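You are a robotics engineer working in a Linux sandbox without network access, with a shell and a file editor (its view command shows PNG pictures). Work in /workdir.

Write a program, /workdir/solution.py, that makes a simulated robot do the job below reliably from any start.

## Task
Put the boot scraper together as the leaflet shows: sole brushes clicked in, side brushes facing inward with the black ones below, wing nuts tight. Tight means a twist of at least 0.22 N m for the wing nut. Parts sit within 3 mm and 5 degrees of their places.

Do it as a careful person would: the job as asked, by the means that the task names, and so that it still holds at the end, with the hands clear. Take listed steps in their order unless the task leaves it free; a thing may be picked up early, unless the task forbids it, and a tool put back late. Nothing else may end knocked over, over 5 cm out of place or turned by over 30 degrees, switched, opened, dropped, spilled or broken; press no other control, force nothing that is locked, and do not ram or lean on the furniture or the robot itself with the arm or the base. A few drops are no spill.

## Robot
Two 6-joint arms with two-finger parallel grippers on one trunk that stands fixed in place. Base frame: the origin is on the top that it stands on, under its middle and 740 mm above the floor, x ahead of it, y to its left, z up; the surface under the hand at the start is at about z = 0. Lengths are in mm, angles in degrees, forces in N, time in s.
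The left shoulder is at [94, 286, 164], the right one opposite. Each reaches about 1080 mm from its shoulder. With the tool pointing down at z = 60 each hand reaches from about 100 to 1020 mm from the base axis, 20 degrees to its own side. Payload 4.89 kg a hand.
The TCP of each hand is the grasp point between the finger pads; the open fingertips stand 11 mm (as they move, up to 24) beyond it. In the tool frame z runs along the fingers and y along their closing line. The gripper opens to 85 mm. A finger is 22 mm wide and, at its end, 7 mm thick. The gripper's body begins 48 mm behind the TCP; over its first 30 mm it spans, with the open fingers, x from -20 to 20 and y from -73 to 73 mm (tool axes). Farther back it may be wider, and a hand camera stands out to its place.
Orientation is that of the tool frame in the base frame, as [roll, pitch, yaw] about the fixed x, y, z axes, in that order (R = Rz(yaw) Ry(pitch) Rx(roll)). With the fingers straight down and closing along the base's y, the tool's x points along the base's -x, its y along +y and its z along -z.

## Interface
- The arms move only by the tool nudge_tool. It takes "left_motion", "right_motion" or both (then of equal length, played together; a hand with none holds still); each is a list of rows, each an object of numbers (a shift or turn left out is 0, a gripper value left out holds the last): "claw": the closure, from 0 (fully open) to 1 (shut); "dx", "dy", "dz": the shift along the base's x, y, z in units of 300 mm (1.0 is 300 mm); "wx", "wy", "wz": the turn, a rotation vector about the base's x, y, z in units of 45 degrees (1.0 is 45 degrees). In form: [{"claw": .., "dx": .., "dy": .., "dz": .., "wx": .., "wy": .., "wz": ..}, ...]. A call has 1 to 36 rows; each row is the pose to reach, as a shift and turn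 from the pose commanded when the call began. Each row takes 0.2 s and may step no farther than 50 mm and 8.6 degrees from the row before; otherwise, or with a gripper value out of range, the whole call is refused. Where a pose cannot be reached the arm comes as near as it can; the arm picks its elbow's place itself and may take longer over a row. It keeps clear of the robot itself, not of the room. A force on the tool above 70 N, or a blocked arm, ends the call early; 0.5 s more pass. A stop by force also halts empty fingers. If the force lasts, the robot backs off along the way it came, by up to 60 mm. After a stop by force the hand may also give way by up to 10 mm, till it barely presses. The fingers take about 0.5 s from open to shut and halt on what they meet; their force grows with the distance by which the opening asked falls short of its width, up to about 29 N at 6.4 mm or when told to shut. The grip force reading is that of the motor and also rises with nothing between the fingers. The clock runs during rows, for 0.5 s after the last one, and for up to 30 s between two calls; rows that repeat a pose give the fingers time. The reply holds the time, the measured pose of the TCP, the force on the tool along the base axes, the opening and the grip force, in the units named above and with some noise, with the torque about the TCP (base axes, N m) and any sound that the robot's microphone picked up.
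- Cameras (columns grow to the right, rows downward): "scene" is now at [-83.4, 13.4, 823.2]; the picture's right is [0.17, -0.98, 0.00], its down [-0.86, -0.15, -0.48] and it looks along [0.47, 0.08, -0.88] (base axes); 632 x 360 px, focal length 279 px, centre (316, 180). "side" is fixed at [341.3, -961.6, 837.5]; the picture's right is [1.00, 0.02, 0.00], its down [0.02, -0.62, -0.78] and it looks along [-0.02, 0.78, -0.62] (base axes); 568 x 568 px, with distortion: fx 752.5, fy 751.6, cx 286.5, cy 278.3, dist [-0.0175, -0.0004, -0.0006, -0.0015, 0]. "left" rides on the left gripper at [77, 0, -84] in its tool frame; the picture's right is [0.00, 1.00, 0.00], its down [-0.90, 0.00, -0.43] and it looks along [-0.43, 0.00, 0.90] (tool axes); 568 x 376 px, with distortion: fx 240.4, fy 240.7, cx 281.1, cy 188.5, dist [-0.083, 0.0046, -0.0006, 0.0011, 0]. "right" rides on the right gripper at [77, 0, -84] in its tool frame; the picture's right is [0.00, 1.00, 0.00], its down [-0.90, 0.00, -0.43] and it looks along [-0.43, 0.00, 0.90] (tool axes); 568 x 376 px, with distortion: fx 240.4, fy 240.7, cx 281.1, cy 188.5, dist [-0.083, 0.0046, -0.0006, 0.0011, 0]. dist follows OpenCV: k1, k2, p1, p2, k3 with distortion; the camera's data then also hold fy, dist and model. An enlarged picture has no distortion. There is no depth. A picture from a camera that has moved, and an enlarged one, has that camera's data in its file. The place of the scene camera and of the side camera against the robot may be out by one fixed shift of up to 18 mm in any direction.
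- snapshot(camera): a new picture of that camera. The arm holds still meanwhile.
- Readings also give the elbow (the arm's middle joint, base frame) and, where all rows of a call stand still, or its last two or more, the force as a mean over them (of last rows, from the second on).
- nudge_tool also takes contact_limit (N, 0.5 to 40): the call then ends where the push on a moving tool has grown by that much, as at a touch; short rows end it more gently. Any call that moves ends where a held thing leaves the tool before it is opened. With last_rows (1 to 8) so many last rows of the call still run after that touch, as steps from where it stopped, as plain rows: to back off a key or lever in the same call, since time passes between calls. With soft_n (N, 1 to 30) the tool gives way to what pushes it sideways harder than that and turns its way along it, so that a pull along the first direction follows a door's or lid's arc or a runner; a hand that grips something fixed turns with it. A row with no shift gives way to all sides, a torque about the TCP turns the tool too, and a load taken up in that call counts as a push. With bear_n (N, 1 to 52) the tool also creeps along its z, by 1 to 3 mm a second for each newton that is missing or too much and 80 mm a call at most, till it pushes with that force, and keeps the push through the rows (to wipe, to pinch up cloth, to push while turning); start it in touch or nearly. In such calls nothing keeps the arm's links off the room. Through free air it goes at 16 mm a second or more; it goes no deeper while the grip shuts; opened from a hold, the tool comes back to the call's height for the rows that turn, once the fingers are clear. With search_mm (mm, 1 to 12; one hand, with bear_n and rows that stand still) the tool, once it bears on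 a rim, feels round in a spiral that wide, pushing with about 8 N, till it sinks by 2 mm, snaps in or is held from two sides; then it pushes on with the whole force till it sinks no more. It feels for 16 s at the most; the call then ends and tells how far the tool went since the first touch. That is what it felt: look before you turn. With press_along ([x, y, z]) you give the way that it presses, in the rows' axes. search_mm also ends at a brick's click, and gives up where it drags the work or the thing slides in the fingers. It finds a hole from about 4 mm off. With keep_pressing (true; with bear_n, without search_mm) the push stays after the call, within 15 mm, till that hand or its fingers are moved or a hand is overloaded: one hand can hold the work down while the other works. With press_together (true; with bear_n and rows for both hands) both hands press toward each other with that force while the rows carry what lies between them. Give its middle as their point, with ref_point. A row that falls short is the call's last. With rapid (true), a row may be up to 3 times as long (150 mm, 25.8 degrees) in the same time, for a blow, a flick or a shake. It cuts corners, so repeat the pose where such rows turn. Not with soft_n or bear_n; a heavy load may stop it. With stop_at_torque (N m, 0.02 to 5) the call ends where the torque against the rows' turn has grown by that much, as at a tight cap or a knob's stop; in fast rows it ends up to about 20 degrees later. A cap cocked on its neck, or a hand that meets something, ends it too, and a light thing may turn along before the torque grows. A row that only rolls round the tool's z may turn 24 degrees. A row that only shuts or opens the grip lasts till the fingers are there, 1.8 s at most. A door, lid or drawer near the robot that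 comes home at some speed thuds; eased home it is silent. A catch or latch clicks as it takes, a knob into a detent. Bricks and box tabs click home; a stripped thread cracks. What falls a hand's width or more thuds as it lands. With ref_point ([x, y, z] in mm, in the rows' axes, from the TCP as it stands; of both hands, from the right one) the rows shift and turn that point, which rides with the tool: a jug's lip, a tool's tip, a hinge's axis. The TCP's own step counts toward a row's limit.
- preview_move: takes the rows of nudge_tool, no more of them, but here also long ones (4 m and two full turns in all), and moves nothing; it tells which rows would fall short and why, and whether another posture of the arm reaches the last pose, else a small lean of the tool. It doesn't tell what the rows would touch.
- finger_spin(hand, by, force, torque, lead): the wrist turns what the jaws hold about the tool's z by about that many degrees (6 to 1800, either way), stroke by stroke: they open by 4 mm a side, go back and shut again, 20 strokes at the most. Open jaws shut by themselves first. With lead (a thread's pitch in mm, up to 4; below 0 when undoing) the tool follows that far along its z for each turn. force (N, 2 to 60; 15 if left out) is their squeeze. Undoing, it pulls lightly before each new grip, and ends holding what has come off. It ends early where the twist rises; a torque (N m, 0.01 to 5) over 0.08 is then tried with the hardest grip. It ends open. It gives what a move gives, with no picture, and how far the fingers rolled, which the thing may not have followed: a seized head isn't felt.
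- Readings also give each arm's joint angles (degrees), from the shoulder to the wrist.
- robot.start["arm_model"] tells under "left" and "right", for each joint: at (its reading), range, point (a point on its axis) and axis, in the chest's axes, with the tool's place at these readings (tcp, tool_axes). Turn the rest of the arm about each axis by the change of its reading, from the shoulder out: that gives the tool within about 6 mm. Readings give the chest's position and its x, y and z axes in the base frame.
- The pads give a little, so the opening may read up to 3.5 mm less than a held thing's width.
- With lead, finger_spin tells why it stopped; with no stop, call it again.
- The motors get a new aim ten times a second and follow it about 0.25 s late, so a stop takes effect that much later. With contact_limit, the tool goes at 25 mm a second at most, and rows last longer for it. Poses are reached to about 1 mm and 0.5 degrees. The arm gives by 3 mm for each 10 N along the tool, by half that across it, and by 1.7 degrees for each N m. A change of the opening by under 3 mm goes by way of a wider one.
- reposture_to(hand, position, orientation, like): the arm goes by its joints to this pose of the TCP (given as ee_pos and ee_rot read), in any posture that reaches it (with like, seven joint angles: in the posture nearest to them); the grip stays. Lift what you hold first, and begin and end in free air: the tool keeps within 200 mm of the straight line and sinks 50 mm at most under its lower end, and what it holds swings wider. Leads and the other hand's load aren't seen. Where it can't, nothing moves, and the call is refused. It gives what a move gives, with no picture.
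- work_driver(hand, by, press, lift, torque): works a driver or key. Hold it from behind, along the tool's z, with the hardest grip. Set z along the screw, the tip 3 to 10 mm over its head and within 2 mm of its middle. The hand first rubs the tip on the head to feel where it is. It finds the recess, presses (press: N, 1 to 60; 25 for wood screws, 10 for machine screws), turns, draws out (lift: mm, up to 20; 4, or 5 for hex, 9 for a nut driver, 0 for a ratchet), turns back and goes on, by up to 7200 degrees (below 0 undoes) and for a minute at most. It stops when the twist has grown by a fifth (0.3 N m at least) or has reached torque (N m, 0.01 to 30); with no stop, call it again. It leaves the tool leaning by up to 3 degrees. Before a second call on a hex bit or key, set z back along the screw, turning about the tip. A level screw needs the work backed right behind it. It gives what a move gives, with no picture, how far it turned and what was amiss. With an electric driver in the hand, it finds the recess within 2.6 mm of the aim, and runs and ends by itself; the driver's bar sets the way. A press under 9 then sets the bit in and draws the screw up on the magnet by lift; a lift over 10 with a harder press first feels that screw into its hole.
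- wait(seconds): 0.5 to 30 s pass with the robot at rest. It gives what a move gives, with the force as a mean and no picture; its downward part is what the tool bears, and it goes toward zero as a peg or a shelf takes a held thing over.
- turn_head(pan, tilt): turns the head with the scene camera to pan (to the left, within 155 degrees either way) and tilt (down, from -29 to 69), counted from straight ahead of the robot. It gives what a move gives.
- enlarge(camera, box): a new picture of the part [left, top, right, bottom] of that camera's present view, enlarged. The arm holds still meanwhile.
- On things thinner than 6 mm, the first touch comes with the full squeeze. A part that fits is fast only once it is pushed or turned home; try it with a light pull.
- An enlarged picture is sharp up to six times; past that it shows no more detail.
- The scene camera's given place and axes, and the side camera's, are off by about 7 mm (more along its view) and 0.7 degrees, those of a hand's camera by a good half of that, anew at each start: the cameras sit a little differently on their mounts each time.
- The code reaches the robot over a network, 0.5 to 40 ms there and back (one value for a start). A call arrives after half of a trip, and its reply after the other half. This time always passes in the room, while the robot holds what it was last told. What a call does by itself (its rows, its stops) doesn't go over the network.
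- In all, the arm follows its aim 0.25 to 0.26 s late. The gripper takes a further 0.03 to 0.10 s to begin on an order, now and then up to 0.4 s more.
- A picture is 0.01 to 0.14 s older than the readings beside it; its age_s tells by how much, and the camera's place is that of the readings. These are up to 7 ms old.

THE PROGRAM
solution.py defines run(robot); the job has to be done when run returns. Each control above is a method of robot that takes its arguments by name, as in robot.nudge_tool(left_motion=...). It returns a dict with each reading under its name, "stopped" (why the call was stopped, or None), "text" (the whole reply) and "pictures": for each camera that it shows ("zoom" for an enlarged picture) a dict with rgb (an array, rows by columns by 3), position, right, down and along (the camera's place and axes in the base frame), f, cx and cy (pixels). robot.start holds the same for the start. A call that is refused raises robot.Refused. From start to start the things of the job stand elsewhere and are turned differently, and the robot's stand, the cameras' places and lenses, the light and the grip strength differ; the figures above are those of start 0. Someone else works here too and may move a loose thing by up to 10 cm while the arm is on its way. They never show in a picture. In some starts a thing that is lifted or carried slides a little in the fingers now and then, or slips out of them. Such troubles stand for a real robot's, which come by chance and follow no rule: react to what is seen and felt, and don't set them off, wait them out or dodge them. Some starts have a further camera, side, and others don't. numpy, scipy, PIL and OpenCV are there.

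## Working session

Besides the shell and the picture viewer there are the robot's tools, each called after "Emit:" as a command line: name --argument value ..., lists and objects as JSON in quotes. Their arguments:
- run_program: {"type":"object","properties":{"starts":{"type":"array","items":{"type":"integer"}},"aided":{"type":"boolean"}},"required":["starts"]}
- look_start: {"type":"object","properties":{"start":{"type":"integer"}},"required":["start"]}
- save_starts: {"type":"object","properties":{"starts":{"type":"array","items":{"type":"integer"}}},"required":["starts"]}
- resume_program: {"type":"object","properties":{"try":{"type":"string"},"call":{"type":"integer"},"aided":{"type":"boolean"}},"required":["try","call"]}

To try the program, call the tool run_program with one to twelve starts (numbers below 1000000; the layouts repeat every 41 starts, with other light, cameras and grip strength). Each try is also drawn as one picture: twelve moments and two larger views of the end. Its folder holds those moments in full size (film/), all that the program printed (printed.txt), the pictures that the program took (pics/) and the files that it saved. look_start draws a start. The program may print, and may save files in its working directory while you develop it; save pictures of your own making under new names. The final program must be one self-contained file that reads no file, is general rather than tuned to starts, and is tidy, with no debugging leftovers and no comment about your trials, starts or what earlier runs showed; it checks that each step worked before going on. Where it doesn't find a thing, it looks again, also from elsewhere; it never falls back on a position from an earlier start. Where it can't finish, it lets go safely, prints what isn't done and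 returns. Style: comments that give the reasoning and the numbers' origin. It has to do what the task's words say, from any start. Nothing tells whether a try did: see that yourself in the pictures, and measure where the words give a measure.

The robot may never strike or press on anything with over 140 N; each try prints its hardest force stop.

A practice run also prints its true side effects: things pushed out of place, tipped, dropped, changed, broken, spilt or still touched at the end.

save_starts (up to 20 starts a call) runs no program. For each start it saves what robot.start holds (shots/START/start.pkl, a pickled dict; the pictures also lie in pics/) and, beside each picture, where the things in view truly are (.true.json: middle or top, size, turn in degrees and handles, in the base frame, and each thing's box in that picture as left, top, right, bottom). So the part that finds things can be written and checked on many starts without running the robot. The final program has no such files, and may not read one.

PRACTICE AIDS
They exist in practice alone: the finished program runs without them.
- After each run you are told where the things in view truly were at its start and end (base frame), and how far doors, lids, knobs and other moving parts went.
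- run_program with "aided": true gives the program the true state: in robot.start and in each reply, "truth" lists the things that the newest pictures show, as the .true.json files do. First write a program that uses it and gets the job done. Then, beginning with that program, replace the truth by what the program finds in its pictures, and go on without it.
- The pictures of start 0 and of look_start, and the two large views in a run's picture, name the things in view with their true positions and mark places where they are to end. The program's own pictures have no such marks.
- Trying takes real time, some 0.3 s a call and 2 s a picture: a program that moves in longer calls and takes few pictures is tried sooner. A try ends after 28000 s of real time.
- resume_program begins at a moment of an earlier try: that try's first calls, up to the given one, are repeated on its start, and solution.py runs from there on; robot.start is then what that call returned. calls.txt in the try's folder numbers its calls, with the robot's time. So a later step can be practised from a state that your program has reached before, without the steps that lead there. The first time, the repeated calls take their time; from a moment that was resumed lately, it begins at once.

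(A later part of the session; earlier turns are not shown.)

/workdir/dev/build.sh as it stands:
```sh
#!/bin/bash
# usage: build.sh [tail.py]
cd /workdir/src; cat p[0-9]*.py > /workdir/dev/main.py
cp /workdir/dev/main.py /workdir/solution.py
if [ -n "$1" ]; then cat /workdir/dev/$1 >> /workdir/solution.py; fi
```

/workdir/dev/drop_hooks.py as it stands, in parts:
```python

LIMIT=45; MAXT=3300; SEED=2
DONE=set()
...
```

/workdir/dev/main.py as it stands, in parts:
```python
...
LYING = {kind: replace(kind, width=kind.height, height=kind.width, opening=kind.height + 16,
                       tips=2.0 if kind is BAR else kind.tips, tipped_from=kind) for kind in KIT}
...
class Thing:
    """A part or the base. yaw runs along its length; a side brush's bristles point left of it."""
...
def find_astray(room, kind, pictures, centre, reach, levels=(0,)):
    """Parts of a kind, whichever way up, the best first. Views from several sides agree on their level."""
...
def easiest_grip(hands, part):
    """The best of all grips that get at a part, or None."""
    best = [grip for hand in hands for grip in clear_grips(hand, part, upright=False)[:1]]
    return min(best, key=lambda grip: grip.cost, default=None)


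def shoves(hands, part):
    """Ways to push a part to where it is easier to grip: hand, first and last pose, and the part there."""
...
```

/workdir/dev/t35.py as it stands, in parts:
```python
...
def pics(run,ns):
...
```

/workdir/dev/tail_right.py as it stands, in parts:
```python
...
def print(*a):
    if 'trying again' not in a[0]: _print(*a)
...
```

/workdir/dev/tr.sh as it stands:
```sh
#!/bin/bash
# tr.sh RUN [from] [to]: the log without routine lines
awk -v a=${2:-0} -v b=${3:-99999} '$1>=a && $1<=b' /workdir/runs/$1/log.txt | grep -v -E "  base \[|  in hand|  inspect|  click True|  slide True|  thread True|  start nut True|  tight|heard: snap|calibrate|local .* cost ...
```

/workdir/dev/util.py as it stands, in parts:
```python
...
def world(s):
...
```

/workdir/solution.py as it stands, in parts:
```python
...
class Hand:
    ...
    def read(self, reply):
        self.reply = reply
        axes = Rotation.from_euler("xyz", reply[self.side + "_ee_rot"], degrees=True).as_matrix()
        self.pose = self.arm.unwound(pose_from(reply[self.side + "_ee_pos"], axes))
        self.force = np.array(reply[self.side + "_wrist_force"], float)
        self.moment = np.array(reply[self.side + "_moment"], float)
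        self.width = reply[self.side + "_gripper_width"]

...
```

```bash
cd /workdir/dev; cat > t46.py <<'EOF'
from t35 import *
import time
fs=sorted(int(os.path.basename(f).split('_')[0]) for f in glob.glob('/workdir/runs/023_start47/pics/*_zoom.png'))
ns=[n for n in fs if 1035<=n<=1052]; print(ns)
P=pics('023_start47',ns)
room,H=world(6); room.base=M.Thing(M.BASE,np.array([296.,69]),-90.); room.foreign={'filled':np.zeros((0,2))}
import itertools
room.filled=list(itertools.chain(*M.STEPS))[:7]; room.loose=[]
for some in (P[:4],P[-4:]):
    f=M.find_astray(room,M.BLACK,some,np.array([320.,15]),60,range(0,103,6))
    print([(M.LYING[M.BLACK] is p.kind,p.xy,p.z,round(p.yaw),round(p.score,2)) for p in f])
p=f[0]; room.loose=[p]
g=M.easiest_grip(H,p); print(g and (g.local,g.cost,g.opening))
print([(s[0].side,s[1],s[2]) for s in itertools.islice(M.shoves(H,p),1)])
EOF
python3 t46.py; grep -a "stiff" ../runs/023_start47/*.txt | tail -2 | cut -c1-300; ls ../runs/023_start47
```

```text
[1039, 1041, 1043, 1045, 1047, 1049, 1052]
[(True, array([310.4,   1.2]), np.float64(11.010028463906634), 0, 0.36), (True, array([289.9,  59.2]), np.float64(10.84426887425549), 1, 0.33)]
[(True, array([312.3,  -6.4]), np.float64(10.058197232150984), -1, 0.46), (True, array([313.1,  20.4]), np.float64(46.203368839107846), 178, 0.38)]
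(array([ 0. ,  0. , 61.9,  0. ,  0. ,  0. ]), np.float32(-43.343525), 42)
[]
all.txt
log.txt
pics
printed.txt
solution.py
```

```bash
cd /workdir/dev; sed -i 's/LIMIT=45; MAXT=3300; SEED=2/LIMIT=45; MAXT=1750; SEED=3/' drop_hooks.py; cat tail_log.py drop_hooks.py > tail_rescue.py; cd ..; dev/build.sh tail_rescue.py; python3 -c "import ast;ast.parse(open('solution.py').read())"
```

```text
(no output)
```

Emit:
run_program --starts '[135,136,137,138,139,140,141,142,165,167,171,172]' --aided true

```text
start 135: the program ran to its end; ended at 1780 s after 934 calls; force stops 0; side effects: none; picture: runs/026_start135/film.png
truly, at the start (base frame, mm): scraper base middle [302.0, 278.0, 50.0], turned -91.0 degrees; scraper bar middle [477.0, 243.0, 21.0], turned 103.0 degrees; stiff side brush middle [317.0, 472.0, 13.0], turned -89.0 degrees; soft side brush middle [323.0, 544.0, 13.0], turned -90.0 degrees; stiff side brush middle [322.0, 16.0, 13.0], turned 87.0 degrees; soft side brush middle [276.0, 101.0, 13.0], turned 92.0 degrees; spacer sleeve middle [386.0, 677.0, 14.0], turned -46.0 degrees; spacer sleeve middle [607.0, 527.0, 14.0], turned -129.0 degrees; spacer sleeve middle [433.0, 120.0, 14.0], turned -176.0 degrees; spacer sleeve middle [519.0, -5.0, 14.0], turned 133.0 degrees; sole brush middle [366.0, 616.0, 18.0], turned -101.0 degrees; sole brush middle [312.0, -86.0, 18.0], turned -94.0 degrees; wing nut middle [253.0, 696.0, 10.0], turned -96.0 degrees; wing nut middle [521.0, 622.0, 10.0], turned 8.0 degrees; wing nut middle [615.0, 8.0, 10.0], turned -172.0 degrees; wing nut middle [449.0, -61.0, 10.0], turned 81.0 degrees
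truly, at the end (base frame, mm): scraper base middle [312.0, 262.0, 50.0], turned -91.0 degrees; scraper bar middle [230.0, 265.0, 34.0], turned 89.0 degrees; stiff side brush middle [328.0, 344.0, 54.0], turned -91.0 degrees; soft side brush middle [328.0, 343.0, 80.0], turned -91.0 degrees; stiff side brush middle [325.0, 181.0, 54.0], turned 89.0 degrees; soft side brush middle [325.0, 181.0, 80.0], turned 88.0 degrees; spacer sleeve middle [374.0, 166.0, 27.0], turned -44.0 degrees; spacer sleeve middle [278.0, 359.0, 27.0], turned -77.0 degrees; spacer sleeve middle [273.0, 168.0, 27.0], turned -172.0 degrees; spacer sleeve middle [378.0, 356.0, 27.0], turned 135.0 degrees; sole brush middle [332.0, 293.0, 31.0], turned -91.0 degrees; sole brush middle [331.0, 231.0, 31.0], turned -91.0 degrees; wing nut middle [374.0, 166.0, 109.0], turned -45.0 degrees; wing nut middle [274.0, 168.0, 109.0], turned -164.0 degrees; wing nut middle [278.0, 358.0, 109.0], turned 120.0 degrees; wing nut middle [378.0, 356.0, 109.0], turned -104.0 degrees
The boot scraper is put together.

start 136: the program ran to its end; ended at 1765 s after 952 calls; force stops 0; side effects: none; picture: runs/026_start136/film.png
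truly, at the start (base frame, mm): scraper base middle [287.0, 76.0, 50.0], turned -94.0 degrees; scraper bar middle [470.0, 81.0, 21.0], turned -93.0 degrees; stiff side brush middle [276.0, 255.0, 13.0], turned -92.0 degrees; soft side brush middle [271.0, 345.0, 13.0], turned -94.0 degrees; stiff side brush middle [297.0, -177.0, 13.0], turned 92.0 degrees; soft side brush middle [288.0, -99.0, 13.0], turned 91.0 degrees; spacer sleeve middle [485.0, 458.0, 14.0], turned 64.0 degrees; spacer sleeve middle [526.0, 334.0, 14.0], turned 125.0 degrees; spacer sleeve middle [520.0, -227.0, 14.0], turned 60.0 degrees; spacer sleeve middle [439.0, -144.0, 14.0], turned 161.0 degrees; sole brush middle [325.0, 416.0, 18.0], turned -90.0 degrees; sole brush middle [254.0, -273.0, 18.0], turned -77.0 degrees; wing nut middle [649.0, 354.0, 10.0], turned 161.0 degrees; wing nut middle [377.0, 486.0, 10.0], turned 154.0 degrees; wing nut middle [394.0, -263.0, 10.0], turned -96.0 degrees; wing nut middle [448.0, -206.0, 10.0], turned 56.0 degrees
truly, at the end (base frame, mm): scraper base middle [287.0, 76.0, 50.0], turned -94.0 degrees; scraper bar middle [206.0, 82.0, 34.0], turned -94.0 degrees; stiff side brush middle [276.0, 255.0, 13.0], turned -92.0 degrees; soft side brush middle [271.0, 345.0, 13.0], turned -94.0 degrees; stiff side brush middle [297.0, -177.0, 13.0], turned 92.0 degrees; soft side brush middle [288.0, -99.0, 13.0], turned 91.0 degrees; spacer sleeve middle [336.0, 161.0, 21.0], turned 100.0 degrees; spacer sleeve middle [344.0, -23.0, 27.0], turned -166.0 degrees; spacer sleeve middle [244.0, -16.0, 27.0], turned 42.0 degrees; spacer sleeve middle [358.0, 167.0, 27.0], turned 163.0 degrees; sole brush middle [309.0, 106.0, 31.0], turned 86.0 degrees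; sole brush middle [304.0, 44.0, 31.0], turned -94.0 degrees; wing nut middle [649.0, 354.0, 10.0], turned 161.0 degrees; wing nut middle [377.0, 486.0, 10.0], turned 154.0 degrees; wing nut middle [394.0, -263.0, 10.0], turned -96.0 degrees; wing nut middle [448.0, -206.0, 10.0], turned 56.0 degrees
dev limit

start 137: the program ran to its end; ended at 1752 s after 913 calls; force stops 0; side effects: none; picture: runs/026_start137/film.png
truly, at the start (base frame, mm): scraper base middle [250.0, 89.0, 50.0], turned -1.0 degrees; scraper bar middle [464.0, 301.0, 21.0], turned 108.0 degrees; stiff side brush middle [338.0, 245.0, 13.0], turned -85.0 degrees; soft side brush middle [274.0, 351.0, 13.0], turned -91.0 degrees; stiff side brush middle [325.0, -181.0, 13.0], turned 90.0 degrees; soft side brush middle [282.0, -83.0, 13.0], turned 77.0 degrees; spacer sleeve middle [394.0, -81.0, 14.0], turned 87.0 degrees; spacer sleeve middle [590.0, 348.0, 14.0], turned -26.0 degrees; spacer sleeve middle [474.0, -189.0, 14.0], turned -126.0 degrees; spacer sleeve middle [293.0, -299.0, 14.0], turned -30.0 degrees; sole brush middle [265.0, 467.0, 18.0], turned 116.0 degrees; sole brush middle [568.0, -253.0, 18.0], turned -79.0 degrees; wing nut middle [452.0, 176.0, 10.0], turned -54.0 degrees; wing nut middle [468.0, 42.0, 10.0], turned 164.0 degrees; wing nut middle [470.0, -123.0, 10.0], turned 105.0 degrees; wing nut middle [432.0, -283.0, 10.0], turned -130.0 degrees
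truly, at the end (base frame, mm): scraper base middle [277.0, 80.0, 50.0], turned 0.0 degrees; scraper bar middle [276.0, -2.0, 34.0], turned 0.0 degrees; stiff side brush middle [357.0, 93.0, 54.0], turned 180.0 degrees; soft side brush middle [271.0, -94.0, 13.0], turned 89.0 degrees; stiff side brush middle [195.0, 94.0, 54.0], turned 0.0 degrees; soft side brush middle [359.0, 93.0, 80.0], turned 180.0 degrees; spacer sleeve middle [181.0, 144.0, 27.0], turned -63.0 degrees; spacer sleeve middle [372.0, 44.0, 27.0], turned -42.0 degrees; spacer sleeve middle [372.0, 143.0, 27.0], turned -121.0 degrees; spacer sleeve middle [181.0, 44.0, 27.0], turned 29.0 degrees; sole brush middle [246.0, 100.0, 31.0], turned -180.0 degrees; sole brush middle [308.0, 100.0, 31.0], turned -1.0 degrees; wing nut middle [452.0, 176.0, 10.0], turned -54.0 degrees; wing nut middle [489.0, 18.0, 10.0], turned 152.0 degrees; wing nut middle [470.0, -123.0, 10.0], turned 105.0 degrees; wing nut middle [432.0, -283.0, 10.0], turned -130.0 degrees
dev limit

start 138: the program ran to its end; ended at 1780 s after 998 calls; force stops 0; side effects: none; picture: runs/026_start138/film.png
truly, at the start (base frame, mm): scraper base middle [261.0, 136.0, 50.0], turned -94.0 degrees; scraper bar middle [425.0, 182.0, 21.0], turned -88.0 degrees; stiff side brush middle [275.0, 308.0, 13.0], turned -90.0 degrees; soft side brush middle [289.0, 380.0, 13.0], turned -91.0 degrees; stiff side brush middle [257.0, -131.0, 13.0], turned 92.0 degrees; soft side brush middle [282.0, -37.0, 13.0], turned 88.0 degrees; spacer sleeve middle [442.0, 16.0, 14.0], turned 34.0 degrees; spacer sleeve middle [466.0, 437.0, 14.0], turned 39.0 degrees; spacer sleeve middle [399.0, -135.0, 14.0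], turned -37.0 degrees; spacer sleeve middle [593.0, -197.0, 14.0], turned 173.0 degrees; sole brush middle [406.0, 354.0, 18.0], turned -2.0 degrees; sole brush middle [287.0, -221.0, 18.0], turned 109.0 degrees; wing nut middle [484.0, 488.0, 10.0], turned 109.0 degrees; wing nut middle [389.0, 485.0, 10.0], turned 34.0 degrees; wing nut middle [437.0, -54.0, 10.0], turned -19.0 degrees; wing nut middle [447.0, -144.0, 10.0], turned -114.0 degrees
truly, at the end (base frame, mm): scraper base middle [261.0, 136.0, 50.0], turned -94.0 degrees; scraper bar middle [180.0, 141.0, 34.0], turned -94.0 degrees; stiff side brush middle [420.0, 105.0, 13.0], turned 180.0 degrees; soft side brush middle [289.0, 380.0, 13.0], turned -91.0 degrees; stiff side brush middle [270.0, 53.0, 54.0], turned 86.0 degrees; soft side brush middle [282.0, -37.0, 13.0], turned 88.0 degrees; spacer sleeve middle [230.0, 233.0, 27.0], turned -116.0 degrees; spacer sleeve middle [219.0, 44.0, 27.0], turned 33.0 degrees; spacer sleeve middle [331.0, 227.0, 27.0], turned -27.0 degrees; spacer sleeve middle [318.0, 37.0, 27.0], turned 153.0 degrees; sole brush middle [279.0, 103.0, 31.0], turned -94.0 degrees; sole brush middle [282.0, 165.0, 31.0], turned 86.0 degrees; wing nut middle [484.0, 488.0, 10.0], turned 109.0 degrees; wing nut middle [389.0, 485.0, 10.0], turned 34.0 degrees; wing nut middle [437.0, -54.0, 10.0], turned -19.0 degrees; wing nut middle [471.0, -139.0, 8.0], turned -57.0 degrees
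dev limit

start 139: the program ran to its end; ended at 1770 s after 904 calls; force stops 0; side effects: none; picture: runs/026_start139/film.png
truly, at the start (base frame, mm): scraper base middle [299.0, 174.0, 50.0], turned 172.0 degrees; scraper bar middle [470.0, 154.0, 21.0], turned -92.0 degrees; stiff side brush middle [291.0, 348.0, 13.0], turned -81.0 degrees; soft side brush middle [298.0, 430.0, 13.0], turned 91.0 degrees; stiff side brush middle [322.0, -79.0, 13.0], turned 93.0 degrees; soft side brush middle [270.0, 4.0, 13.0], turned 96.0 degrees; spacer sleeve middle [453.0, 327.0, 14.0], turned -58.0 degrees; spacer sleeve middle [367.0, 604.0, 14.0], turned 27.0 degrees; spacer sleeve middle [502.0, -160.0, 14.0], turned 82.0 degrees; spacer sleeve middle [482.0, -85.0, 14.0], turned -110.0 degrees; sole brush middle [251.0, 553.0, 18.0], turned 40.0 degrees; sole brush middle [310.0, -165.0, 18.0], turned 90.0 degrees; wing nut middle [474.0, 470.0, 10.0], turned 54.0 degrees; wing nut middle [570.0, 492.0, 10.0], turned -115.0 degrees; wing nut middle [615.0, -109.0, 10.0], turned 5.0 degrees; wing nut middle [428.0, -9.0, 10.0], turned -146.0 degrees
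truly, at the end (base frame, mm): scraper base middle [299.0, 174.0, 50.0], turned 172.0 degrees; scraper bar middle [310.0, 254.0, 34.0], turned -8.0 degrees; stiff side brush middle [291.0, 348.0, 13.0], turned -81.0 degrees; soft side brush middle [298.0, 430.0, 13.0], turned 91.0 degrees; stiff side brush middle [322.0, -79.0, 13.0], turned 93.0 degrees; soft side brush middle [269.0, -5.0, 13.0], turned 93.0 degrees; spacer sleeve middle [397.0, 196.0, 27.0], turned -63.0 degrees; spacer sleeve middle [367.0, 604.0, 14.0], turned 27.0 degrees; spacer sleeve middle [385.0, 98.0, 27.0], turned 103.0 degrees; spacer sleeve middle [493.0, 152.0, 9.0], turned -6.0 degrees; sole brush middle [266.0, 158.0, 31.0], turned -8.0 degrees; sole brush middle [327.0, 149.0, 31.0], turned -8.0 degrees; wing nut middle [474.0, 470.0, 10.0], turned 54.0 degrees; wing nut middle [570.0, 492.0, 10.0], turned -115.0 degrees; wing nut middle [615.0, -109.0, 10.0], turned 5.0 degrees; wing nut middle [428.0, -9.0, 10.0], turned -146.0 degrees
dev limit

start 140: the program ran to its end; ended at 1821 s after 946 calls; force stops 0; side effects: none; picture: runs/026_start140/film.png
truly, at the start (base frame, mm): scraper base middle [303.0, 83.0, 50.0], turned -88.0 degrees; scraper bar middle [430.0, 172.0, 21.0], turned -91.0 degrees; stiff side brush middle [313.0, 269.0, 13.0], turned -90.0 degrees; soft side brush middle [293.0, 388.0, 13.0], turned -85.0 degrees; stiff side brush middle [164.0, -131.0, 13.0], turned -92.0 degrees; soft side brush middle [359.0, -124.0, 13.0], turned 122.0 degrees; spacer sleeve middle [275.0, 449.0, 14.0], turned 108.0 degrees; spacer sleeve middle [478.0, 170.0, 14.0], turned 150.0 degrees; spacer sleeve middle [447.0, -27.0, 14.0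], turned 1.0 degrees; spacer sleeve middle [559.0, -171.0, 14.0], turned 78.0 degrees; sole brush middle [611.0, 413.0, 18.0], turned 34.0 degrees; sole brush middle [425.0, -263.0, 18.0], turned -72.0 degrees; wing nut middle [370.0, 465.0, 10.0], turned 79.0 degrees; wing nut middle [487.0, 343.0, 10.0], turned -179.0 degrees; wing nut middle [221.0, -320.0, 10.0], turned 53.0 degrees; wing nut middle [621.0, -260.0, 10.0], turned -138.0 degrees
truly, at the end (base frame, mm): scraper base middle [303.0, 83.0, 50.0], turned -88.0 degrees; scraper bar middle [222.0, 80.0, 34.0], turned -88.0 degrees; stiff side brush middle [321.0, 2.0, 54.0], turned 92.0 degrees; soft side brush middle [293.0, 388.0, 13.0], turned -85.0 degrees; stiff side brush middle [314.0, 165.0, 54.0], turned -88.0 degrees; soft side brush middle [294.0, 280.0, 13.0], turned 89.0 degrees; spacer sleeve middle [371.0, -10.0, 27.0], turned 126.0 degrees; spacer sleeve middle [264.0, 176.0, 27.0], turned 145.0 degrees; spacer sleeve middle [364.0, 181.0, 27.0], turned -59.0 degrees; spacer sleeve middle [271.0, -14.0, 27.0], turned -105.0 degrees; sole brush middle [322.0, 115.0, 31.0], turned -88.0 degrees; sole brush middle [324.0, 53.0, 31.0], turned -88.0 degrees; wing nut middle [370.0, 465.0, 10.0], turned 79.0 degrees; wing nut middle [487.0, 343.0, 10.0], turned -179.0 degrees; wing nut middle [221.0, -320.0, 10.0], turned 53.0 degrees; wing nut middle [621.0, -260.0, 10.0], turned -138.0 degrees
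dev limit

start 141: the program ran to its end; ended at 1663 s after 789 calls; force stops 0; side effects: none; picture: runs/026_start141/film.png
truly, at the start (base frame, mm): scraper base middle [285.0, 388.0, 50.0], turned -96.0 degrees; scraper bar middle [442.0, 369.0, 21.0], turned -84.0 degrees; stiff side brush middle [209.0, 599.0, 13.0], turned -105.0 degrees; soft side brush middle [553.0, 717.0, 13.0], turned 132.0 degrees; stiff side brush middle [321.0, 120.0, 13.0], turned 83.0 degrees; soft side brush middle [336.0, 203.0, 13.0], turned 87.0 degrees; spacer sleeve middle [432.0, 268.0, 14.0], turned 149.0 degrees; spacer sleeve middle [322.0, 571.0, 14.0], turned -121.0 degrees; spacer sleeve middle [432.0, 575.0, 14.0], turned 95.0 degrees; spacer sleeve middle [505.0, 72.0, 14.0], turned -117.0 degrees; sole brush middle [255.0, 687.0, 18.0], turned -83.0 degrees; sole brush middle [234.0, 10.0, 18.0], turned -91.0 degrees; wing nut middle [424.0, 690.0, 10.0], turned 177.0 degrees; wing nut middle [325.0, 800.0, 10.0], turned 104.0 degrees; wing nut middle [463.0, 54.0, 10.0], turned -107.0 degrees; wing nut middle [461.0, 122.0, 10.0], turned -140.0 degrees
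truly, at the end (base frame, mm): scraper base middle [312.0, 420.0, 50.0], turned -96.0 degrees; scraper bar middle [155.0, 312.0, 6.0], turned -111.0 degrees; stiff side brush middle [471.0, 382.0, 13.0], turned -180.0 degrees; soft side brush middle [553.0, 717.0, 13.0], turned 132.0 degrees; stiff side brush middle [322.0, 121.0, 13.0], turned 82.0 degrees; soft side brush middle [336.0, 203.0, 13.0], turned 87.0 degrees; spacer sleeve middle [432.0, 268.0, 14.0], turned 149.0 degrees; spacer sleeve middle [322.0, 571.0, 14.0], turned -121.0 degrees; spacer sleeve middle [432.0, 575.0, 14.0], turned 95.0 degrees; spacer sleeve middle [505.0, 72.0, 14.0], turned -117.0 degrees; sole brush middle [335.0, 449.0, 31.0], turned -96.0 degrees; sole brush middle [328.0, 387.0, 31.0], turned -96.0 degrees; wing nut middle [424.0, 690.0, 10.0], turned 177.0 degrees; wing nut middle [325.0, 800.0, 10.0], turned 104.0 degrees; wing nut middle [463.0, 54.0, 10.0], turned -107.0 degrees; wing nut middle [461.0, 122.0, 10.0], turned -140.0 degrees
Stopped: too many tries for the scraper bar.
Not done: a scraper bar is not fitted; a sleeve is not fitted; a sleeve is not fitted; a sleeve is not fitted; a sleeve is not fitted; a black side brush is not fitted; a black side brush is not fitted; a yellow side brush is not fitted; a yellow side brush is not fitted; a wing nut is not fitted; a wing nut is not fitted; a wing nut is not fitted; a wing nut is not fitted.

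start 142: the program ran to its end; ended at 1359 s after 589 calls; force stops 0; side effects: none; picture: runs/026_start142/film.png
truly, at the start (base frame, mm): scraper base middle [304.0, 70.0, 50.0], turned -87.0 degrees; scraper bar middle [460.0, -18.0, 21.0], turned -96.0 degrees; stiff side brush middle [325.0, 258.0, 13.0], turned -90.0 degrees; soft side brush middle [260.0, 335.0, 13.0], turned -88.0 degrees; stiff side brush middle [319.0, -192.0, 13.0], turned 95.0 degrees; soft side brush middle [285.0, -109.0, 13.0], turned 85.0 degrees; spacer sleeve middle [293.0, 404.0, 14.0], turned -100.0 degrees; spacer sleeve middle [235.0, 445.0, 14.0], turned 122.0 degrees; spacer sleeve middle [434.0, -258.0, 14.0], turned -32.0 degrees; spacer sleeve middle [509.0, -171.0, 14.0], turned -102.0 degrees; sole brush middle [475.0, 438.0, 18.0], turned -75.0 degrees; sole brush middle [216.0, -276.0, 18.0], turned -75.0 degrees; wing nut middle [451.0, 159.0, 10.0], turned 133.0 degrees; wing nut middle [441.0, 332.0, 10.0], turned -158.0 degrees; wing nut middle [531.0, -257.0, 10.0], turned 153.0 degrees; wing nut middle [461.0, -141.0, 10.0], turned 81.0 degrees
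truly, at the end (base frame, mm): scraper base middle [304.0, 70.0, 50.0], turned -87.0 degrees; scraper bar middle [460.0, -18.0, 21.0], turned -96.0 degrees; stiff side brush middle [325.0, 258.0, 13.0], turned -90.0 degrees; soft side brush middle [260.0, 335.0, 13.0], turned -88.0 degrees; stiff side brush middle [319.0, -192.0, 13.0], turned 95.0 degrees; soft side brush middle [285.0, -112.0, 13.0], turned 82.0 degrees; spacer sleeve middle [293.0, 404.0, 14.0], turned -100.0 degrees; spacer sleeve middle [235.0, 445.0, 14.0], turned 122.0 degrees; spacer sleeve middle [434.0, -258.0, 14.0], turned -32.0 degrees; spacer sleeve middle [509.0, -171.0, 14.0], turned -102.0 degrees; sole brush middle [421.0, 404.0, 18.0], turned -45.0 degrees; sole brush middle [149.0, -262.0, 18.0], turned -73.0 degrees; wing nut middle [451.0, 159.0, 10.0], turned 133.0 degrees; wing nut middle [441.0, 332.0, 10.0], turned -158.0 degrees; wing nut middle [531.0, -257.0, 10.0], turned 153.0 degrees; wing nut middle [461.0, -141.0, 10.0], turned 81.0 degrees
Stopped: too many tries for the sole brush.
Not done: a sole brush is not fitted; a sole brush is not fitted; a scraper bar is not fitted; a sleeve is not fitted; a sleeve is not fitted; a sleeve is not fitted; a sleeve is not fitted; a black side brush is not fitted; a black side brush is not fitted; a yellow side brush is not fitted; a yellow side brush is not fitted; a wing nut is not fitted; a wing nut is not fitted; a wing nut is not fitted; a wing nut is not fitted.

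start 165: the program ran to its end; ended at 1775 s after 905 calls; force stops 0; side effects: none; picture: runs/026_start165/film.png
truly, at the start (base frame, mm): scraper base middle [279.0, 276.0, 50.0], turned -95.0 degrees; scraper bar middle [475.0, 301.0, 21.0], turned -64.0 degrees; stiff side brush middle [328.0, 457.0, 13.0], turned -85.0 degrees; soft side brush middle [327.0, 545.0, 13.0], turned -83.0 degrees; stiff side brush middle [265.0, 24.0, 13.0], turned 89.0 degrees; soft side brush middle [316.0, 104.0, 13.0], turned 90.0 degrees; spacer sleeve middle [497.0, 422.0, 14.0], turned -148.0 degrees; spacer sleeve middle [346.0, 667.0, 14.0], turned 152.0 degrees; spacer sleeve middle [517.0, -100.0, 14.0], turned -175.0 degrees; spacer sleeve middle [460.0, 70.0, 14.0], turned -38.0 degrees; sole brush middle [144.0, 613.0, 18.0], turned -33.0 degrees; sole brush middle [302.0, -57.0, 18.0], turned -86.0 degrees; wing nut middle [474.0, 471.0, 10.0], turned -33.0 degrees; wing nut middle [498.0, 552.0, 10.0], turned 26.0 degrees; wing nut middle [405.0, 6.0, 10.0], turned -101.0 degrees; wing nut middle [419.0, -54.0, 10.0], turned 145.0 degrees
truly, at the end (base frame, mm): scraper base middle [298.0, 238.0, 50.0], turned -95.0 degrees; scraper bar middle [217.0, 244.0, 34.0], turned 85.0 degrees; stiff side brush middle [318.0, 318.0, 54.0], turned -95.0 degrees; soft side brush middle [318.0, 318.0, 80.0], turned -95.0 degrees; stiff side brush middle [304.0, 156.0, 54.0], turned 85.0 degrees; soft side brush middle [306.0, 156.0, 80.0], turned 85.0 degrees; spacer sleeve middle [255.0, 146.0, 27.0], turned -146.0 degrees; spacer sleeve middle [370.0, 327.0, 27.0], turned 137.0 degrees; spacer sleeve middle [354.0, 138.0, 27.0],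 turned 148.0 degrees; spacer sleeve middle [270.0, 336.0, 27.0], turned -9.0 degrees; sole brush middle [316.0, 206.0, 31.0], turned 85.0 degrees; sole brush middle [321.0, 267.0, 31.0], turned -95.0 degrees; wing nut middle [474.0, 471.0, 10.0], turned -33.0 degrees; wing nut middle [295.0, 56.0, 10.0], turned 94.0 degrees; wing nut middle [405.0, 6.0, 10.0], turned -101.0 degrees; wing nut middle [419.0, -54.0, 10.0], turned 145.0 degrees
dev limit

start 167: the program ran to its end; ended at 1762 s after 905 calls; force stops 2, the hardest at 70 N; side effects: bs side11 was dropped, not set down; bs floor0 was dropped, not set down; bs floor1 was dropped, not set down; picture: runs/026_start167/film.png
truly, at the start (base frame, mm): scraper base middle [309.0, 378.0, 50.0], turned -88.0 degrees; scraper bar middle [463.0, 461.0, 21.0], turned -72.0 degrees; stiff side brush middle [275.0, 558.0, 13.0], turned -92.0 degrees; soft side brush middle [364.0, 650.0, 13.0], turned -101.0 degrees; stiff side brush middle [383.0, 104.0, 13.0], turned -91.0 degrees; soft side brush middle [228.0, 185.0, 13.0], turned 85.0 degrees; spacer sleeve middle [255.0, 782.0, 14.0], turned 41.0 degrees; spacer sleeve middle [232.0, 717.0, 14.0], turned 131.0 degrees; spacer sleeve middle [361.0, 163.0, 14.0], turned 44.0 degrees; spacer sleeve middle [506.0, 95.0, 14.0], turned -9.0 degrees; sole brush middle [423.0, 776.0, 18.0], turned -68.0 degrees; sole brush middle [347.0, 29.0, 18.0], turned -101.0 degrees; wing nut middle [493.0, 581.0, 10.0], turned -108.0 degrees; wing nut middle [123.0, 612.0, 10.0], turned -24.0 degrees; wing nut middle [399.0, 214.0, 10.0], turned 106.0 degrees; wing nut middle [634.0, 100.0, 10.0], turned -83.0 degrees
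truly, at the end (base frame, mm): scraper base middle [329.0, 413.0, 50.0], turned -87.0 degrees; scraper bar middle [248.0, 408.0, 34.0], turned 93.0 degrees; stiff side brush middle [340.0, 495.0, 54.0], turned -87.0 degrees; soft side brush middle [338.0, 494.0, 80.0], turned -87.0 degrees; stiff side brush middle [347.0, 332.0, 54.0], turned 93.0 degrees; soft side brush middle [297.0, 611.0, 13.0], turned 89.0 degrees; spacer sleeve middle [398.0, 321.0, 27.0], turned 130.0 degrees; spacer sleeve middle [388.0, 511.0, 27.0], turned 127.0 degrees; spacer sleeve middle [297.0, 316.0, 27.0], turned 55.0 degrees; spacer sleeve middle [288.0, 506.0, 27.0], turned 11.0 degrees; sole brush middle [350.0, 383.0, 31.0], turned -88.0 degrees; sole brush middle [347.0, 445.0, 31.0], turned 93.0 degrees; wing nut middle [493.0, 581.0, 10.0], turned -108.0 degrees; wing nut middle [123.0, 612.0, 10.0], turned -24.0 degrees; wing nut middle [400.0, 205.0, 10.0], turned 115.0 degrees; wing nut middle [634.0, 100.0, 10.0], turned -83.0 degrees
dev limit

start 171: the program ran to its end; ended at 1784 s after 959 calls; force stops 0; side effects: none; picture: runs/026_start171/film.png
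truly, at the start (base frame, mm): scraper base middle [242.0, 85.0, 50.0], turned -15.0 degrees; scraper bar middle [452.0, 87.0, 21.0], turned 74.0 degrees; stiff side brush middle [300.0, 262.0, 13.0], turned -93.0 degrees; soft side brush middle [302.0, 344.0, 13.0], turned -95.0 degrees; stiff side brush middle [326.0, -195.0, 13.0], turned 93.0 degrees; soft side brush middle [282.0, -115.0, 13.0], turned 91.0 degrees; spacer sleeve middle [414.0, 276.0, 14.0], turned -134.0 degrees; spacer sleeve middle [493.0, 305.0, 14.0], turned 57.0 degrees; spacer sleeve middle [498.0, -38.0, 14.0], turned -19.0 degrees; spacer sleeve middle [667.0, -200.0, 14.0], turned 138.0 degrees; sole brush middle [312.0, 411.0, 18.0], turned -90.0 degrees; sole brush middle [249.0, -290.0, 18.0], turned -91.0 degrees; wing nut middle [395.0, 489.0, 10.0], turned 104.0 degrees; wing nut middle [584.0, 397.0, 10.0], turned 147.0 degrees; wing nut middle [538.0, -177.0, 10.0], turned -22.0 degrees; wing nut middle [484.0, -281.0, 10.0], turned -41.0 degrees
truly, at the end (base frame, mm): scraper base middle [281.0, 60.0, 50.0], turned -14.0 degrees; scraper bar middle [262.0, -19.0, 34.0], turned -14.0 degrees; stiff side brush middle [205.0, 93.0, 54.0], turned -14.0 degrees; soft side brush middle [205.0, 93.0, 80.0], turned -14.0 degrees; stiff side brush middle [364.0, 54.0, 54.0], turned 166.0 degrees; soft side brush middle [363.0, 53.0, 80.0], turned 166.0 degrees; spacer sleeve middle [388.0, 99.0, 27.0], turned -141.0 degrees; spacer sleeve middle [365.0, 2.0, 27.0], turned 62.0 degrees; spacer sleeve middle [181.0, 48.0, 27.0], turned -105.0 degrees; sole brush middle [256.0, 87.0, 31.0], turned -14.0 degrees; sole brush middle [316.0, 72.0, 31.0], turned -14.0 degrees;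 wing nut middle [394.0, 495.0, 10.0], turned 106.0 degrees; wing nut middle [246.0, -94.0, 10.0], turned 23.0 degrees; wing nut middle [364.0, 2.0, 109.0], turned 166.0 degrees; wing nut middle [180.0, 48.0, 109.0], turned 3.0 degrees; heel cushion middle [270.0, -343.0, 5.0], turned 90.0 degrees
dev limit

start 172: the program ran to its end; ended at 1835 s after 1017 calls; force stops 0; side effects: none; picture: runs/026_start172/film.png
truly, at the start (base frame, mm): scraper base middle [304.0, 86.0, 50.0], turned 7.0 degrees; scraper bar middle [476.0, 65.0, 21.0], turned -79.0 degrees; stiff side brush middle [265.0, 250.0, 13.0], turned -83.0 degrees; soft side brush middle [294.0, 359.0, 13.0], turned -67.0 degrees; stiff side brush middle [353.0, -172.0, 13.0], turned 88.0 degrees; soft side brush middle [295.0, -88.0, 13.0], turned 98.0 degrees; spacer sleeve middle [487.0, 162.0, 14.0], turned 73.0 degrees; spacer sleeve middle [451.0, 423.0, 14.0], turned 174.0 degrees; spacer sleeve middle [479.0, -68.0, 14.0], turned -152.0 degrees; spacer sleeve middle [586.0, -233.0, 14.0], turned -38.0 degrees; sole brush middle [407.0, 505.0, 18.0], turned 80.0 degrees; sole brush middle [220.0, -283.0, 18.0], turned -79.0 degrees; wing nut middle [538.0, 457.0, 10.0], turned 5.0 degrees; wing nut middle [499.0, 356.0, 10.0], turned -133.0 degrees; wing nut middle [348.0, -269.0, 10.0], turned -127.0 degrees; wing nut middle [629.0, -212.0, 10.0], turned -97.0 degrees
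truly, at the end (base frame, mm): scraper base middle [304.0, 86.0, 50.0], turned 7.0 degrees; scraper bar middle [476.0, 65.0, 21.0], turned -79.0 degrees; stiff side brush middle [265.0, 250.0, 13.0], turned -83.0 degrees; soft side brush middle [294.0, 359.0, 13.0], turned -67.0 degrees; stiff side brush middle [353.0, -172.0, 13.0], turned 88.0 degrees; soft side brush middle [295.0, -88.0, 13.0], turned 98.0 degrees; spacer sleeve middle [487.0, 162.0, 14.0], turned 73.0 degrees; spacer sleeve middle [451.0, 423.0, 14.0], turned 174.0 degrees; spacer sleeve middle [479.0, -68.0, 14.0], turned -152.0 degrees; spacer sleeve middle [586.0, -233.0, 14.0], turned -38.0 degrees; sole brush middle [14.0, -97.0, 18.0], turned -38.0 degrees; sole brush middle [271.0, 102.0, 31.0], turned -173.0 degrees; wing nut middle [538.0, 457.0, 10.0], turned 5.0 degrees; wing nut middle [499.0, 356.0, 10.0], turned -133.0 degrees; wing nut middle [348.0, -269.0, 10.0], turned -127.0 degrees; wing nut middle [629.0, -212.0, 10.0], turned -97.0 degrees
dev limit
```

```bash
cd /workdir; W=165 dev/tr.sh 026_start167 | grep -v -E "FITTED|known|CLOSE|search " | cut -c1-165 | head -120; grep -h -i "dropped" runs/02[2-4]*/*.txt | head
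```

```text
 72 67 survey [736. 836.] 17 [] 15
 72 67 PULL [308.4 378.1]
 72 67 PICK left black si (276 556 z0 y178) 0.83 o 71 cost 33.63
 89 129 PUT *black si (170 81 z0 y0) 1.00
 89 129 pulled [308.4 378.1]
 97 136 round [170. 81.] 45 ['*black si (171 75 z0 y0) 0.86 t-e [ 0.7 -0.2] dz 0.0 yaw -0.3 tilt 0']
 97 136 PULL [308.4 378.1]
 109 159 ! [] stopped in row 15 (left hand): the force on the tool passed its limit at 70 N (the readings are from after the stop); the commanded pose is now the mea
 115 163 pulled [316.5 392.4]
 115 163 PULL [316.5 392.4]
 124 178 ! [] stopped in row 10 (left hand): the force on the tool passed its limit at 70 N (the readings are from after the stop); the commanded pose is now the mea
 130 182 pulled [319.7 398.1]
 130 182 PULL [319.7 398.1]
 147 203 pulled [328.3 412.3]
 147 203 PICK left sole bru (347 32 z0 y167) 0.96 o 52 cost 28.22
 156 225 DROP B sole brush [350.9 389. 180.8 0.2 -0.4 8.7]
 157 226 ! ['heard: thud'] None
 159 229 T fit : the sole brush has slipped out of the fingers
 167 236 round [351.7 389.5] 120 ['*sole bru (353 385 z18 y7) 1.00 t-e [-0.8 -0.2] dz 1.0 yaw 0.1 tilt 7']
 175 253 round [352.7 385.3] 45 ['*sole bru (353 386 z18 y7) 1.00 t-e [-0.8 -0.6] dz 1.0 yaw 0.1 tilt 7']
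 185 278 press False sole brush (31, 21)
 185 278 PICK left *sole bru (353 386 z18 y7) 1.00 o 52 cost 28.05
 197 318 PUT *sole bru (220 631 z0 y135) 1.00
 206 332 round [220. 631.] 45 ['*sole bru (221 632 z0 y135) 0.96 t-e [0.8 0.7] dz 0.0 yaw 0.1 tilt 0']
 206 332 PICK left sole bru (221 632 z0 y135) 0.96 o 52 cost 0
 230 378 PICK left sole bru (425 775 z0 y22) 0.94 o 52 cost 41.90
 242 402 DROP B sole brush [395.5 362.2 183.4 0.1 0.1 8.7]
 243 403 ! ['heard: thud'] None
 245 406 T fit : the sole brush has slipped out of the fingers
 253 414 round [396. 362.1] 120 ['*sole bru (398 353 z11 y6) 0.88 t-e [-0.9 1.2] dz 6.9 yaw 0.2 tilt 22']
 261 430 round [398.1 352.9] 45 ['*sole bru (397 353 z11 y6) 0.89 t-e [-0.1 1.3] dz 7.3 yaw 0.4 tilt 22']
 261 430 PICK left *sole bru (397 353 z11 y6) 0.89 o 52 cost 66.35
 273 475 PUT *sole bru (220 631 z0 y315) 1.00
 283 487 round [220. 631.] 45 ['*sole bru (221 630 z0 y135) 0.95 t-e [0.3 0.5] dz 0.0 yaw -0.3 tilt 0']
 283 487 PICK left sole bru (221 630 z0 y135) 0.95 o 52 cost 0
 307 530 PICK left scraper (464 461 z0 y108) 1.00 o 30 cost 4.41
 322 576 PUT scraper (495 331 z0 y270) 1.00
 322 576 PICK right scraper (495 331 z0 y270) 1.00 o 30 cost 0
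 346 620 PICK right sleeve (506 94 z0 y0) 1.00 o 36 cost 0
 356 642 DROP B sleeve [287. 274.6 179.8 0.1 0. 64.6]
 357 644 ! ['heard: thud'] None
 359 646 T fit : the sleeve has slipped out of the fingers
 368 660 round [287.5 274.9] 120 ['*sleeve (287 275 z0 y0) 0.99 t-e [-0.2 0. ] dz 0.0 yaw 0.0 tilt 0']
 376 673 round [287.2 275. ] 45 ['*sleeve (287 275 z0 y0) 0.99 t-e [-0.1 -0.1] dz 0.0 yaw 0.0 tilt 0']
 376 673 PICK right sleeve (361 163 z0 y0) 1.00 o 36 cost 0
 397 717 PICK left sleeve (233 717 z0 y0) 1.00 o 36 cost 0
 416 749 DROP C sleeve [388.4 511.2 153.3 -0.1 0.3 3.2]
 419 752 T fit : the sleeve has slipped out of the fingers
 429 764 round [387.9 511.3] 120 ['*sleeve (391 510 z12 y0) 1.00 t-e [-3. 0.5] dz 1.3 yaw 0.0 tilt 0']
 437 778 round [391. 510.5] 45 ['*sleeve (391 511 z12 y0) 1.00 t-e [-2.7 0. ] dz 0.7 yaw 0.0 tilt 0']
 446 798 press True sleeve (np.float64(-95.0), np.float64(65.0))
 446 798 PRESSED *sleeve (391 511 z12 y0) 1.00
 446 798 PICK left sleeve (256 782 z0 y0) 1.00 o 36 cost 12
 460 850 PUT sleeve (270 581 z0 y90) 1.00
 460 850 PICK left sleeve (270 581 z0 y90) 1.00 o 36 cost 0
 483 891 PICK left sleeve (287 275 z0 y0) 0.99 o 36 cost 48.32
 498 932 PUT *sleeve (270 581 z0 y45) 1.00
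 507 945 round [270. 581.] 45 ['*sleeve (269 580 z0 y0) 1.00 t-e [-0.1 0.8] dz 0.0 yaw 0.0 tilt 0']
 507 945 PICK left sleeve (269 580 z0 y0) 1.00 o 36 cost 0
 517 964 DROP B sleeve [263.1 521.2 182.1 0.2 -0.2 71.2]
 518 966 ! ['heard: thud'] None
 520 968 T fit : the sleeve has slipped out of the fingers
 529 978 round [263.5 522.1] 120 ['*sleeve (264 522 z14 y0) 0.97 t-e [ 0.5 -0.2] dz -1.5 yaw 0.0 tilt 0', '*L.sleeve (385 511 z78 y68) 0.51 true-est [ 0.6 -2.5] dz -
 538 998 round [263.5 522.2] 45 ['*sleeve (263 522 z14 y0) 0.96 t-e [0.5 0. ] dz -1.1 yaw 0.0 tilt 0']
 538 998 PICK left *sleeve (263 522 z14 y0) 0.96 o 36 cost 42.51
 551 1042 PUT *sleeve (270 581 z0 y0) 1.00
 560 1055 round [270. 581.] 45 ['*sleeve (271 580 z0 y0) 1.00 t-e [0.1 0.5] dz 0.0 yaw 0.0 tilt 0']
 560 1055 PICK left sleeve (271 580 z0 y0) 1.00 o 36 cost 0
 587 1101 PICK left black si (380 105 z0 y179) 0.77 o 66 cost 0
 600 1139 DROP B black side brush [292.5 497.3 179.7 0.1 -0.2 196.3]
 603 1144 T fit : the black side brush has slipped out of the fingers
 612 1156 round [292.6 497.3] 120 ['*U.black (323 454 z32 y67) 0.75 t-e [-4.3 11.4] dz 3.3 yaw 0.2 tilt 177']
 620 1179 round [323.2 454.5] 45 ['*U.black (322 455 z25 y67) 0.81 t-e [-4.7 10.1] dz 10.5 yaw 0.0 tilt 177']
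 620 1179 PICK left *U.black (322 455 z25 y67) 0.81 o 42 cost -100
 630 1213 ! ['heard: thud'] None
 631 1214 ! [] stopped in row 2 (left hand): the held thing left the tool; the commanded pose is now the measured one
 632 1216 T put_down : the black side brush has slipped out of the fingers
 640 1225 round [417.4 109.1] 120 ['*black si (425 139 z0 y185) 0.77 t-e [ 1.2 -3.2] dz 0.0 yaw 0.0 tilt 177']
 648 1240 round [425.5 138.9] 45 ['*black si (426 140 z0 y185) 0.80 t-e [ 1.4 -2. ] dz 0.0 yaw -0.2 tilt 177']
 648 1240 PICK left black si (171 75 z0 y0) 0.86 o 66 cost 0
 677 1296 PICK left black si (426 140 z0 y185) 0.80 o 66 cost 5.86
 689 1325 DROP B black side brush [311.5 342.6 181.1 0.1 0.2 -12.3]
 692 1329 T fit : the black side brush has slipped out of the fingers
 700 1336 round [311.1 342.8] 120 ['*black si (332 372 z45 y274) 0.70 t-e [ 0.7 -1.7] dz 4.1 yaw 0.4 tilt 177']
 708 1358 round [331.7 371.8] 45 ['*black si (331 371 z45 y273) 0.78 t-e [ 0.1 -1.2] dz 3.8 yaw 0.8 tilt 177']
 708 1358 PICK left *black si (331 371 z45 y273) 0.78 o 66 cost 11.29
 721 1408 PUT *black si (170 681 z0 y135) 1.00
 730 1421 round [170. 681.] 45 ['*black si (171 681 z0 y135) 0.86 t-e [ 0.9 -1.1] dz 0.0 yaw -0.5 tilt 180']
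 730 1421 PICK left black si (171 681 z0 y135) 0.86 o 66 cost 0
 738 1441 ! [] stopped in row 9 (left hand): the held thing left the tool; the commanded pose is now the measured one
 739 1442 T pick_up : the black side brush has slipped out of the fingers
 750 1460 round [170.6 681.1] 120 ['*black si (166 676 z0 y136) 0.86 t-e [ 0.4 -2.3] dz 0.0 yaw -0.1 tilt 177']
 759 1481 round [165.7 676.1] 45 ['*black si (166 677 z0 y136) 0.83 t-e [ 0.1 -1.1] dz 0.0 yaw -0.4 tilt 177']
 759 1481 PICK left black si (166 677 z0 y136) 0.83 o 66 cost 0
 786 1533 PICK left yellow s (228 185 z0 y355) 0.90 o 66 cost 0
 796 1552 DROP B yellow side brush [401.6 294.1 181.2 0.2 -0. -3.7]
 799 1556 T fit : the yellow side brush has slipped out of the fingers
 807 1566 round [401.6 294. ] 120 ['*yellow s (394 239 z0 y171) 0.85 t-e [0.7 2.5] dz 11.0 yaw 0.1 tilt 150', '*U.yellow (350 309 z75 y172) 0.53 true-est [-51.9 65.8
 815 1588 round [350.2 309. ] 45 ['*U.yellow (372 262 z0 y169) 0.59 t-e [-25.4 20.4] dz -2.5 yaw 1.7 tilt 150', '*U.yellow (377 294 z65 y172) 0.40 true-est [-24.1 54
 823 1604 round [371.8 261.8] 45 ['*yellow s (394 239 z0 y171) 0.88 t-e [0.8 2.2] dz 11.0 yaw 0.0 tilt 150', '*U.yellow (365 284 z63 y172) 0.41 true-est [-33.9 42.5]
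 831 1622 round [394.1 239.1] 45 ['*yellow s (394 239 z0 y171) 0.86 t-e [1.2 1.9] dz 11.0 yaw -0.4 tilt 150']
 831 1622 PICK left yellow s (362 652 z0 y169) 0.88 o 66 cost 0
 861 1672 PICK left yellow s (394 239 z0 y171) 0.86 o 63 cost 66.88
 878 1719 PUT *yellow s (295 606 z0 y0) 1.00
 886 1729 round [295. 606.] 45 ['*yellow s (297 610 z0 y-1) 0.91 t-e [-0.4 0.1] dz 0.0 yaw -0.5 tilt 180']
 886 1729 PICK left yellow s (297 610 z0 y-1) 0.91 o 66 cost 0
 896 1752 ! [] stopped in row 2 (left hand): the held thing left the tool; the commanded pose is now the measured one
 896 1752 T pick_up : the yellow side brush has slipped out of the fingers
 905 1762 round [296.3 609.1] 120 ['*yellow s (298 612 z0 y-2) 0.92 t-e [-1.2 -0.8] dz 0.0 yaw 0.9 tilt 180']
 905 1762 ENOUGH
 905 1762 END cpu 356.96 real 3192.98 pics 280
```

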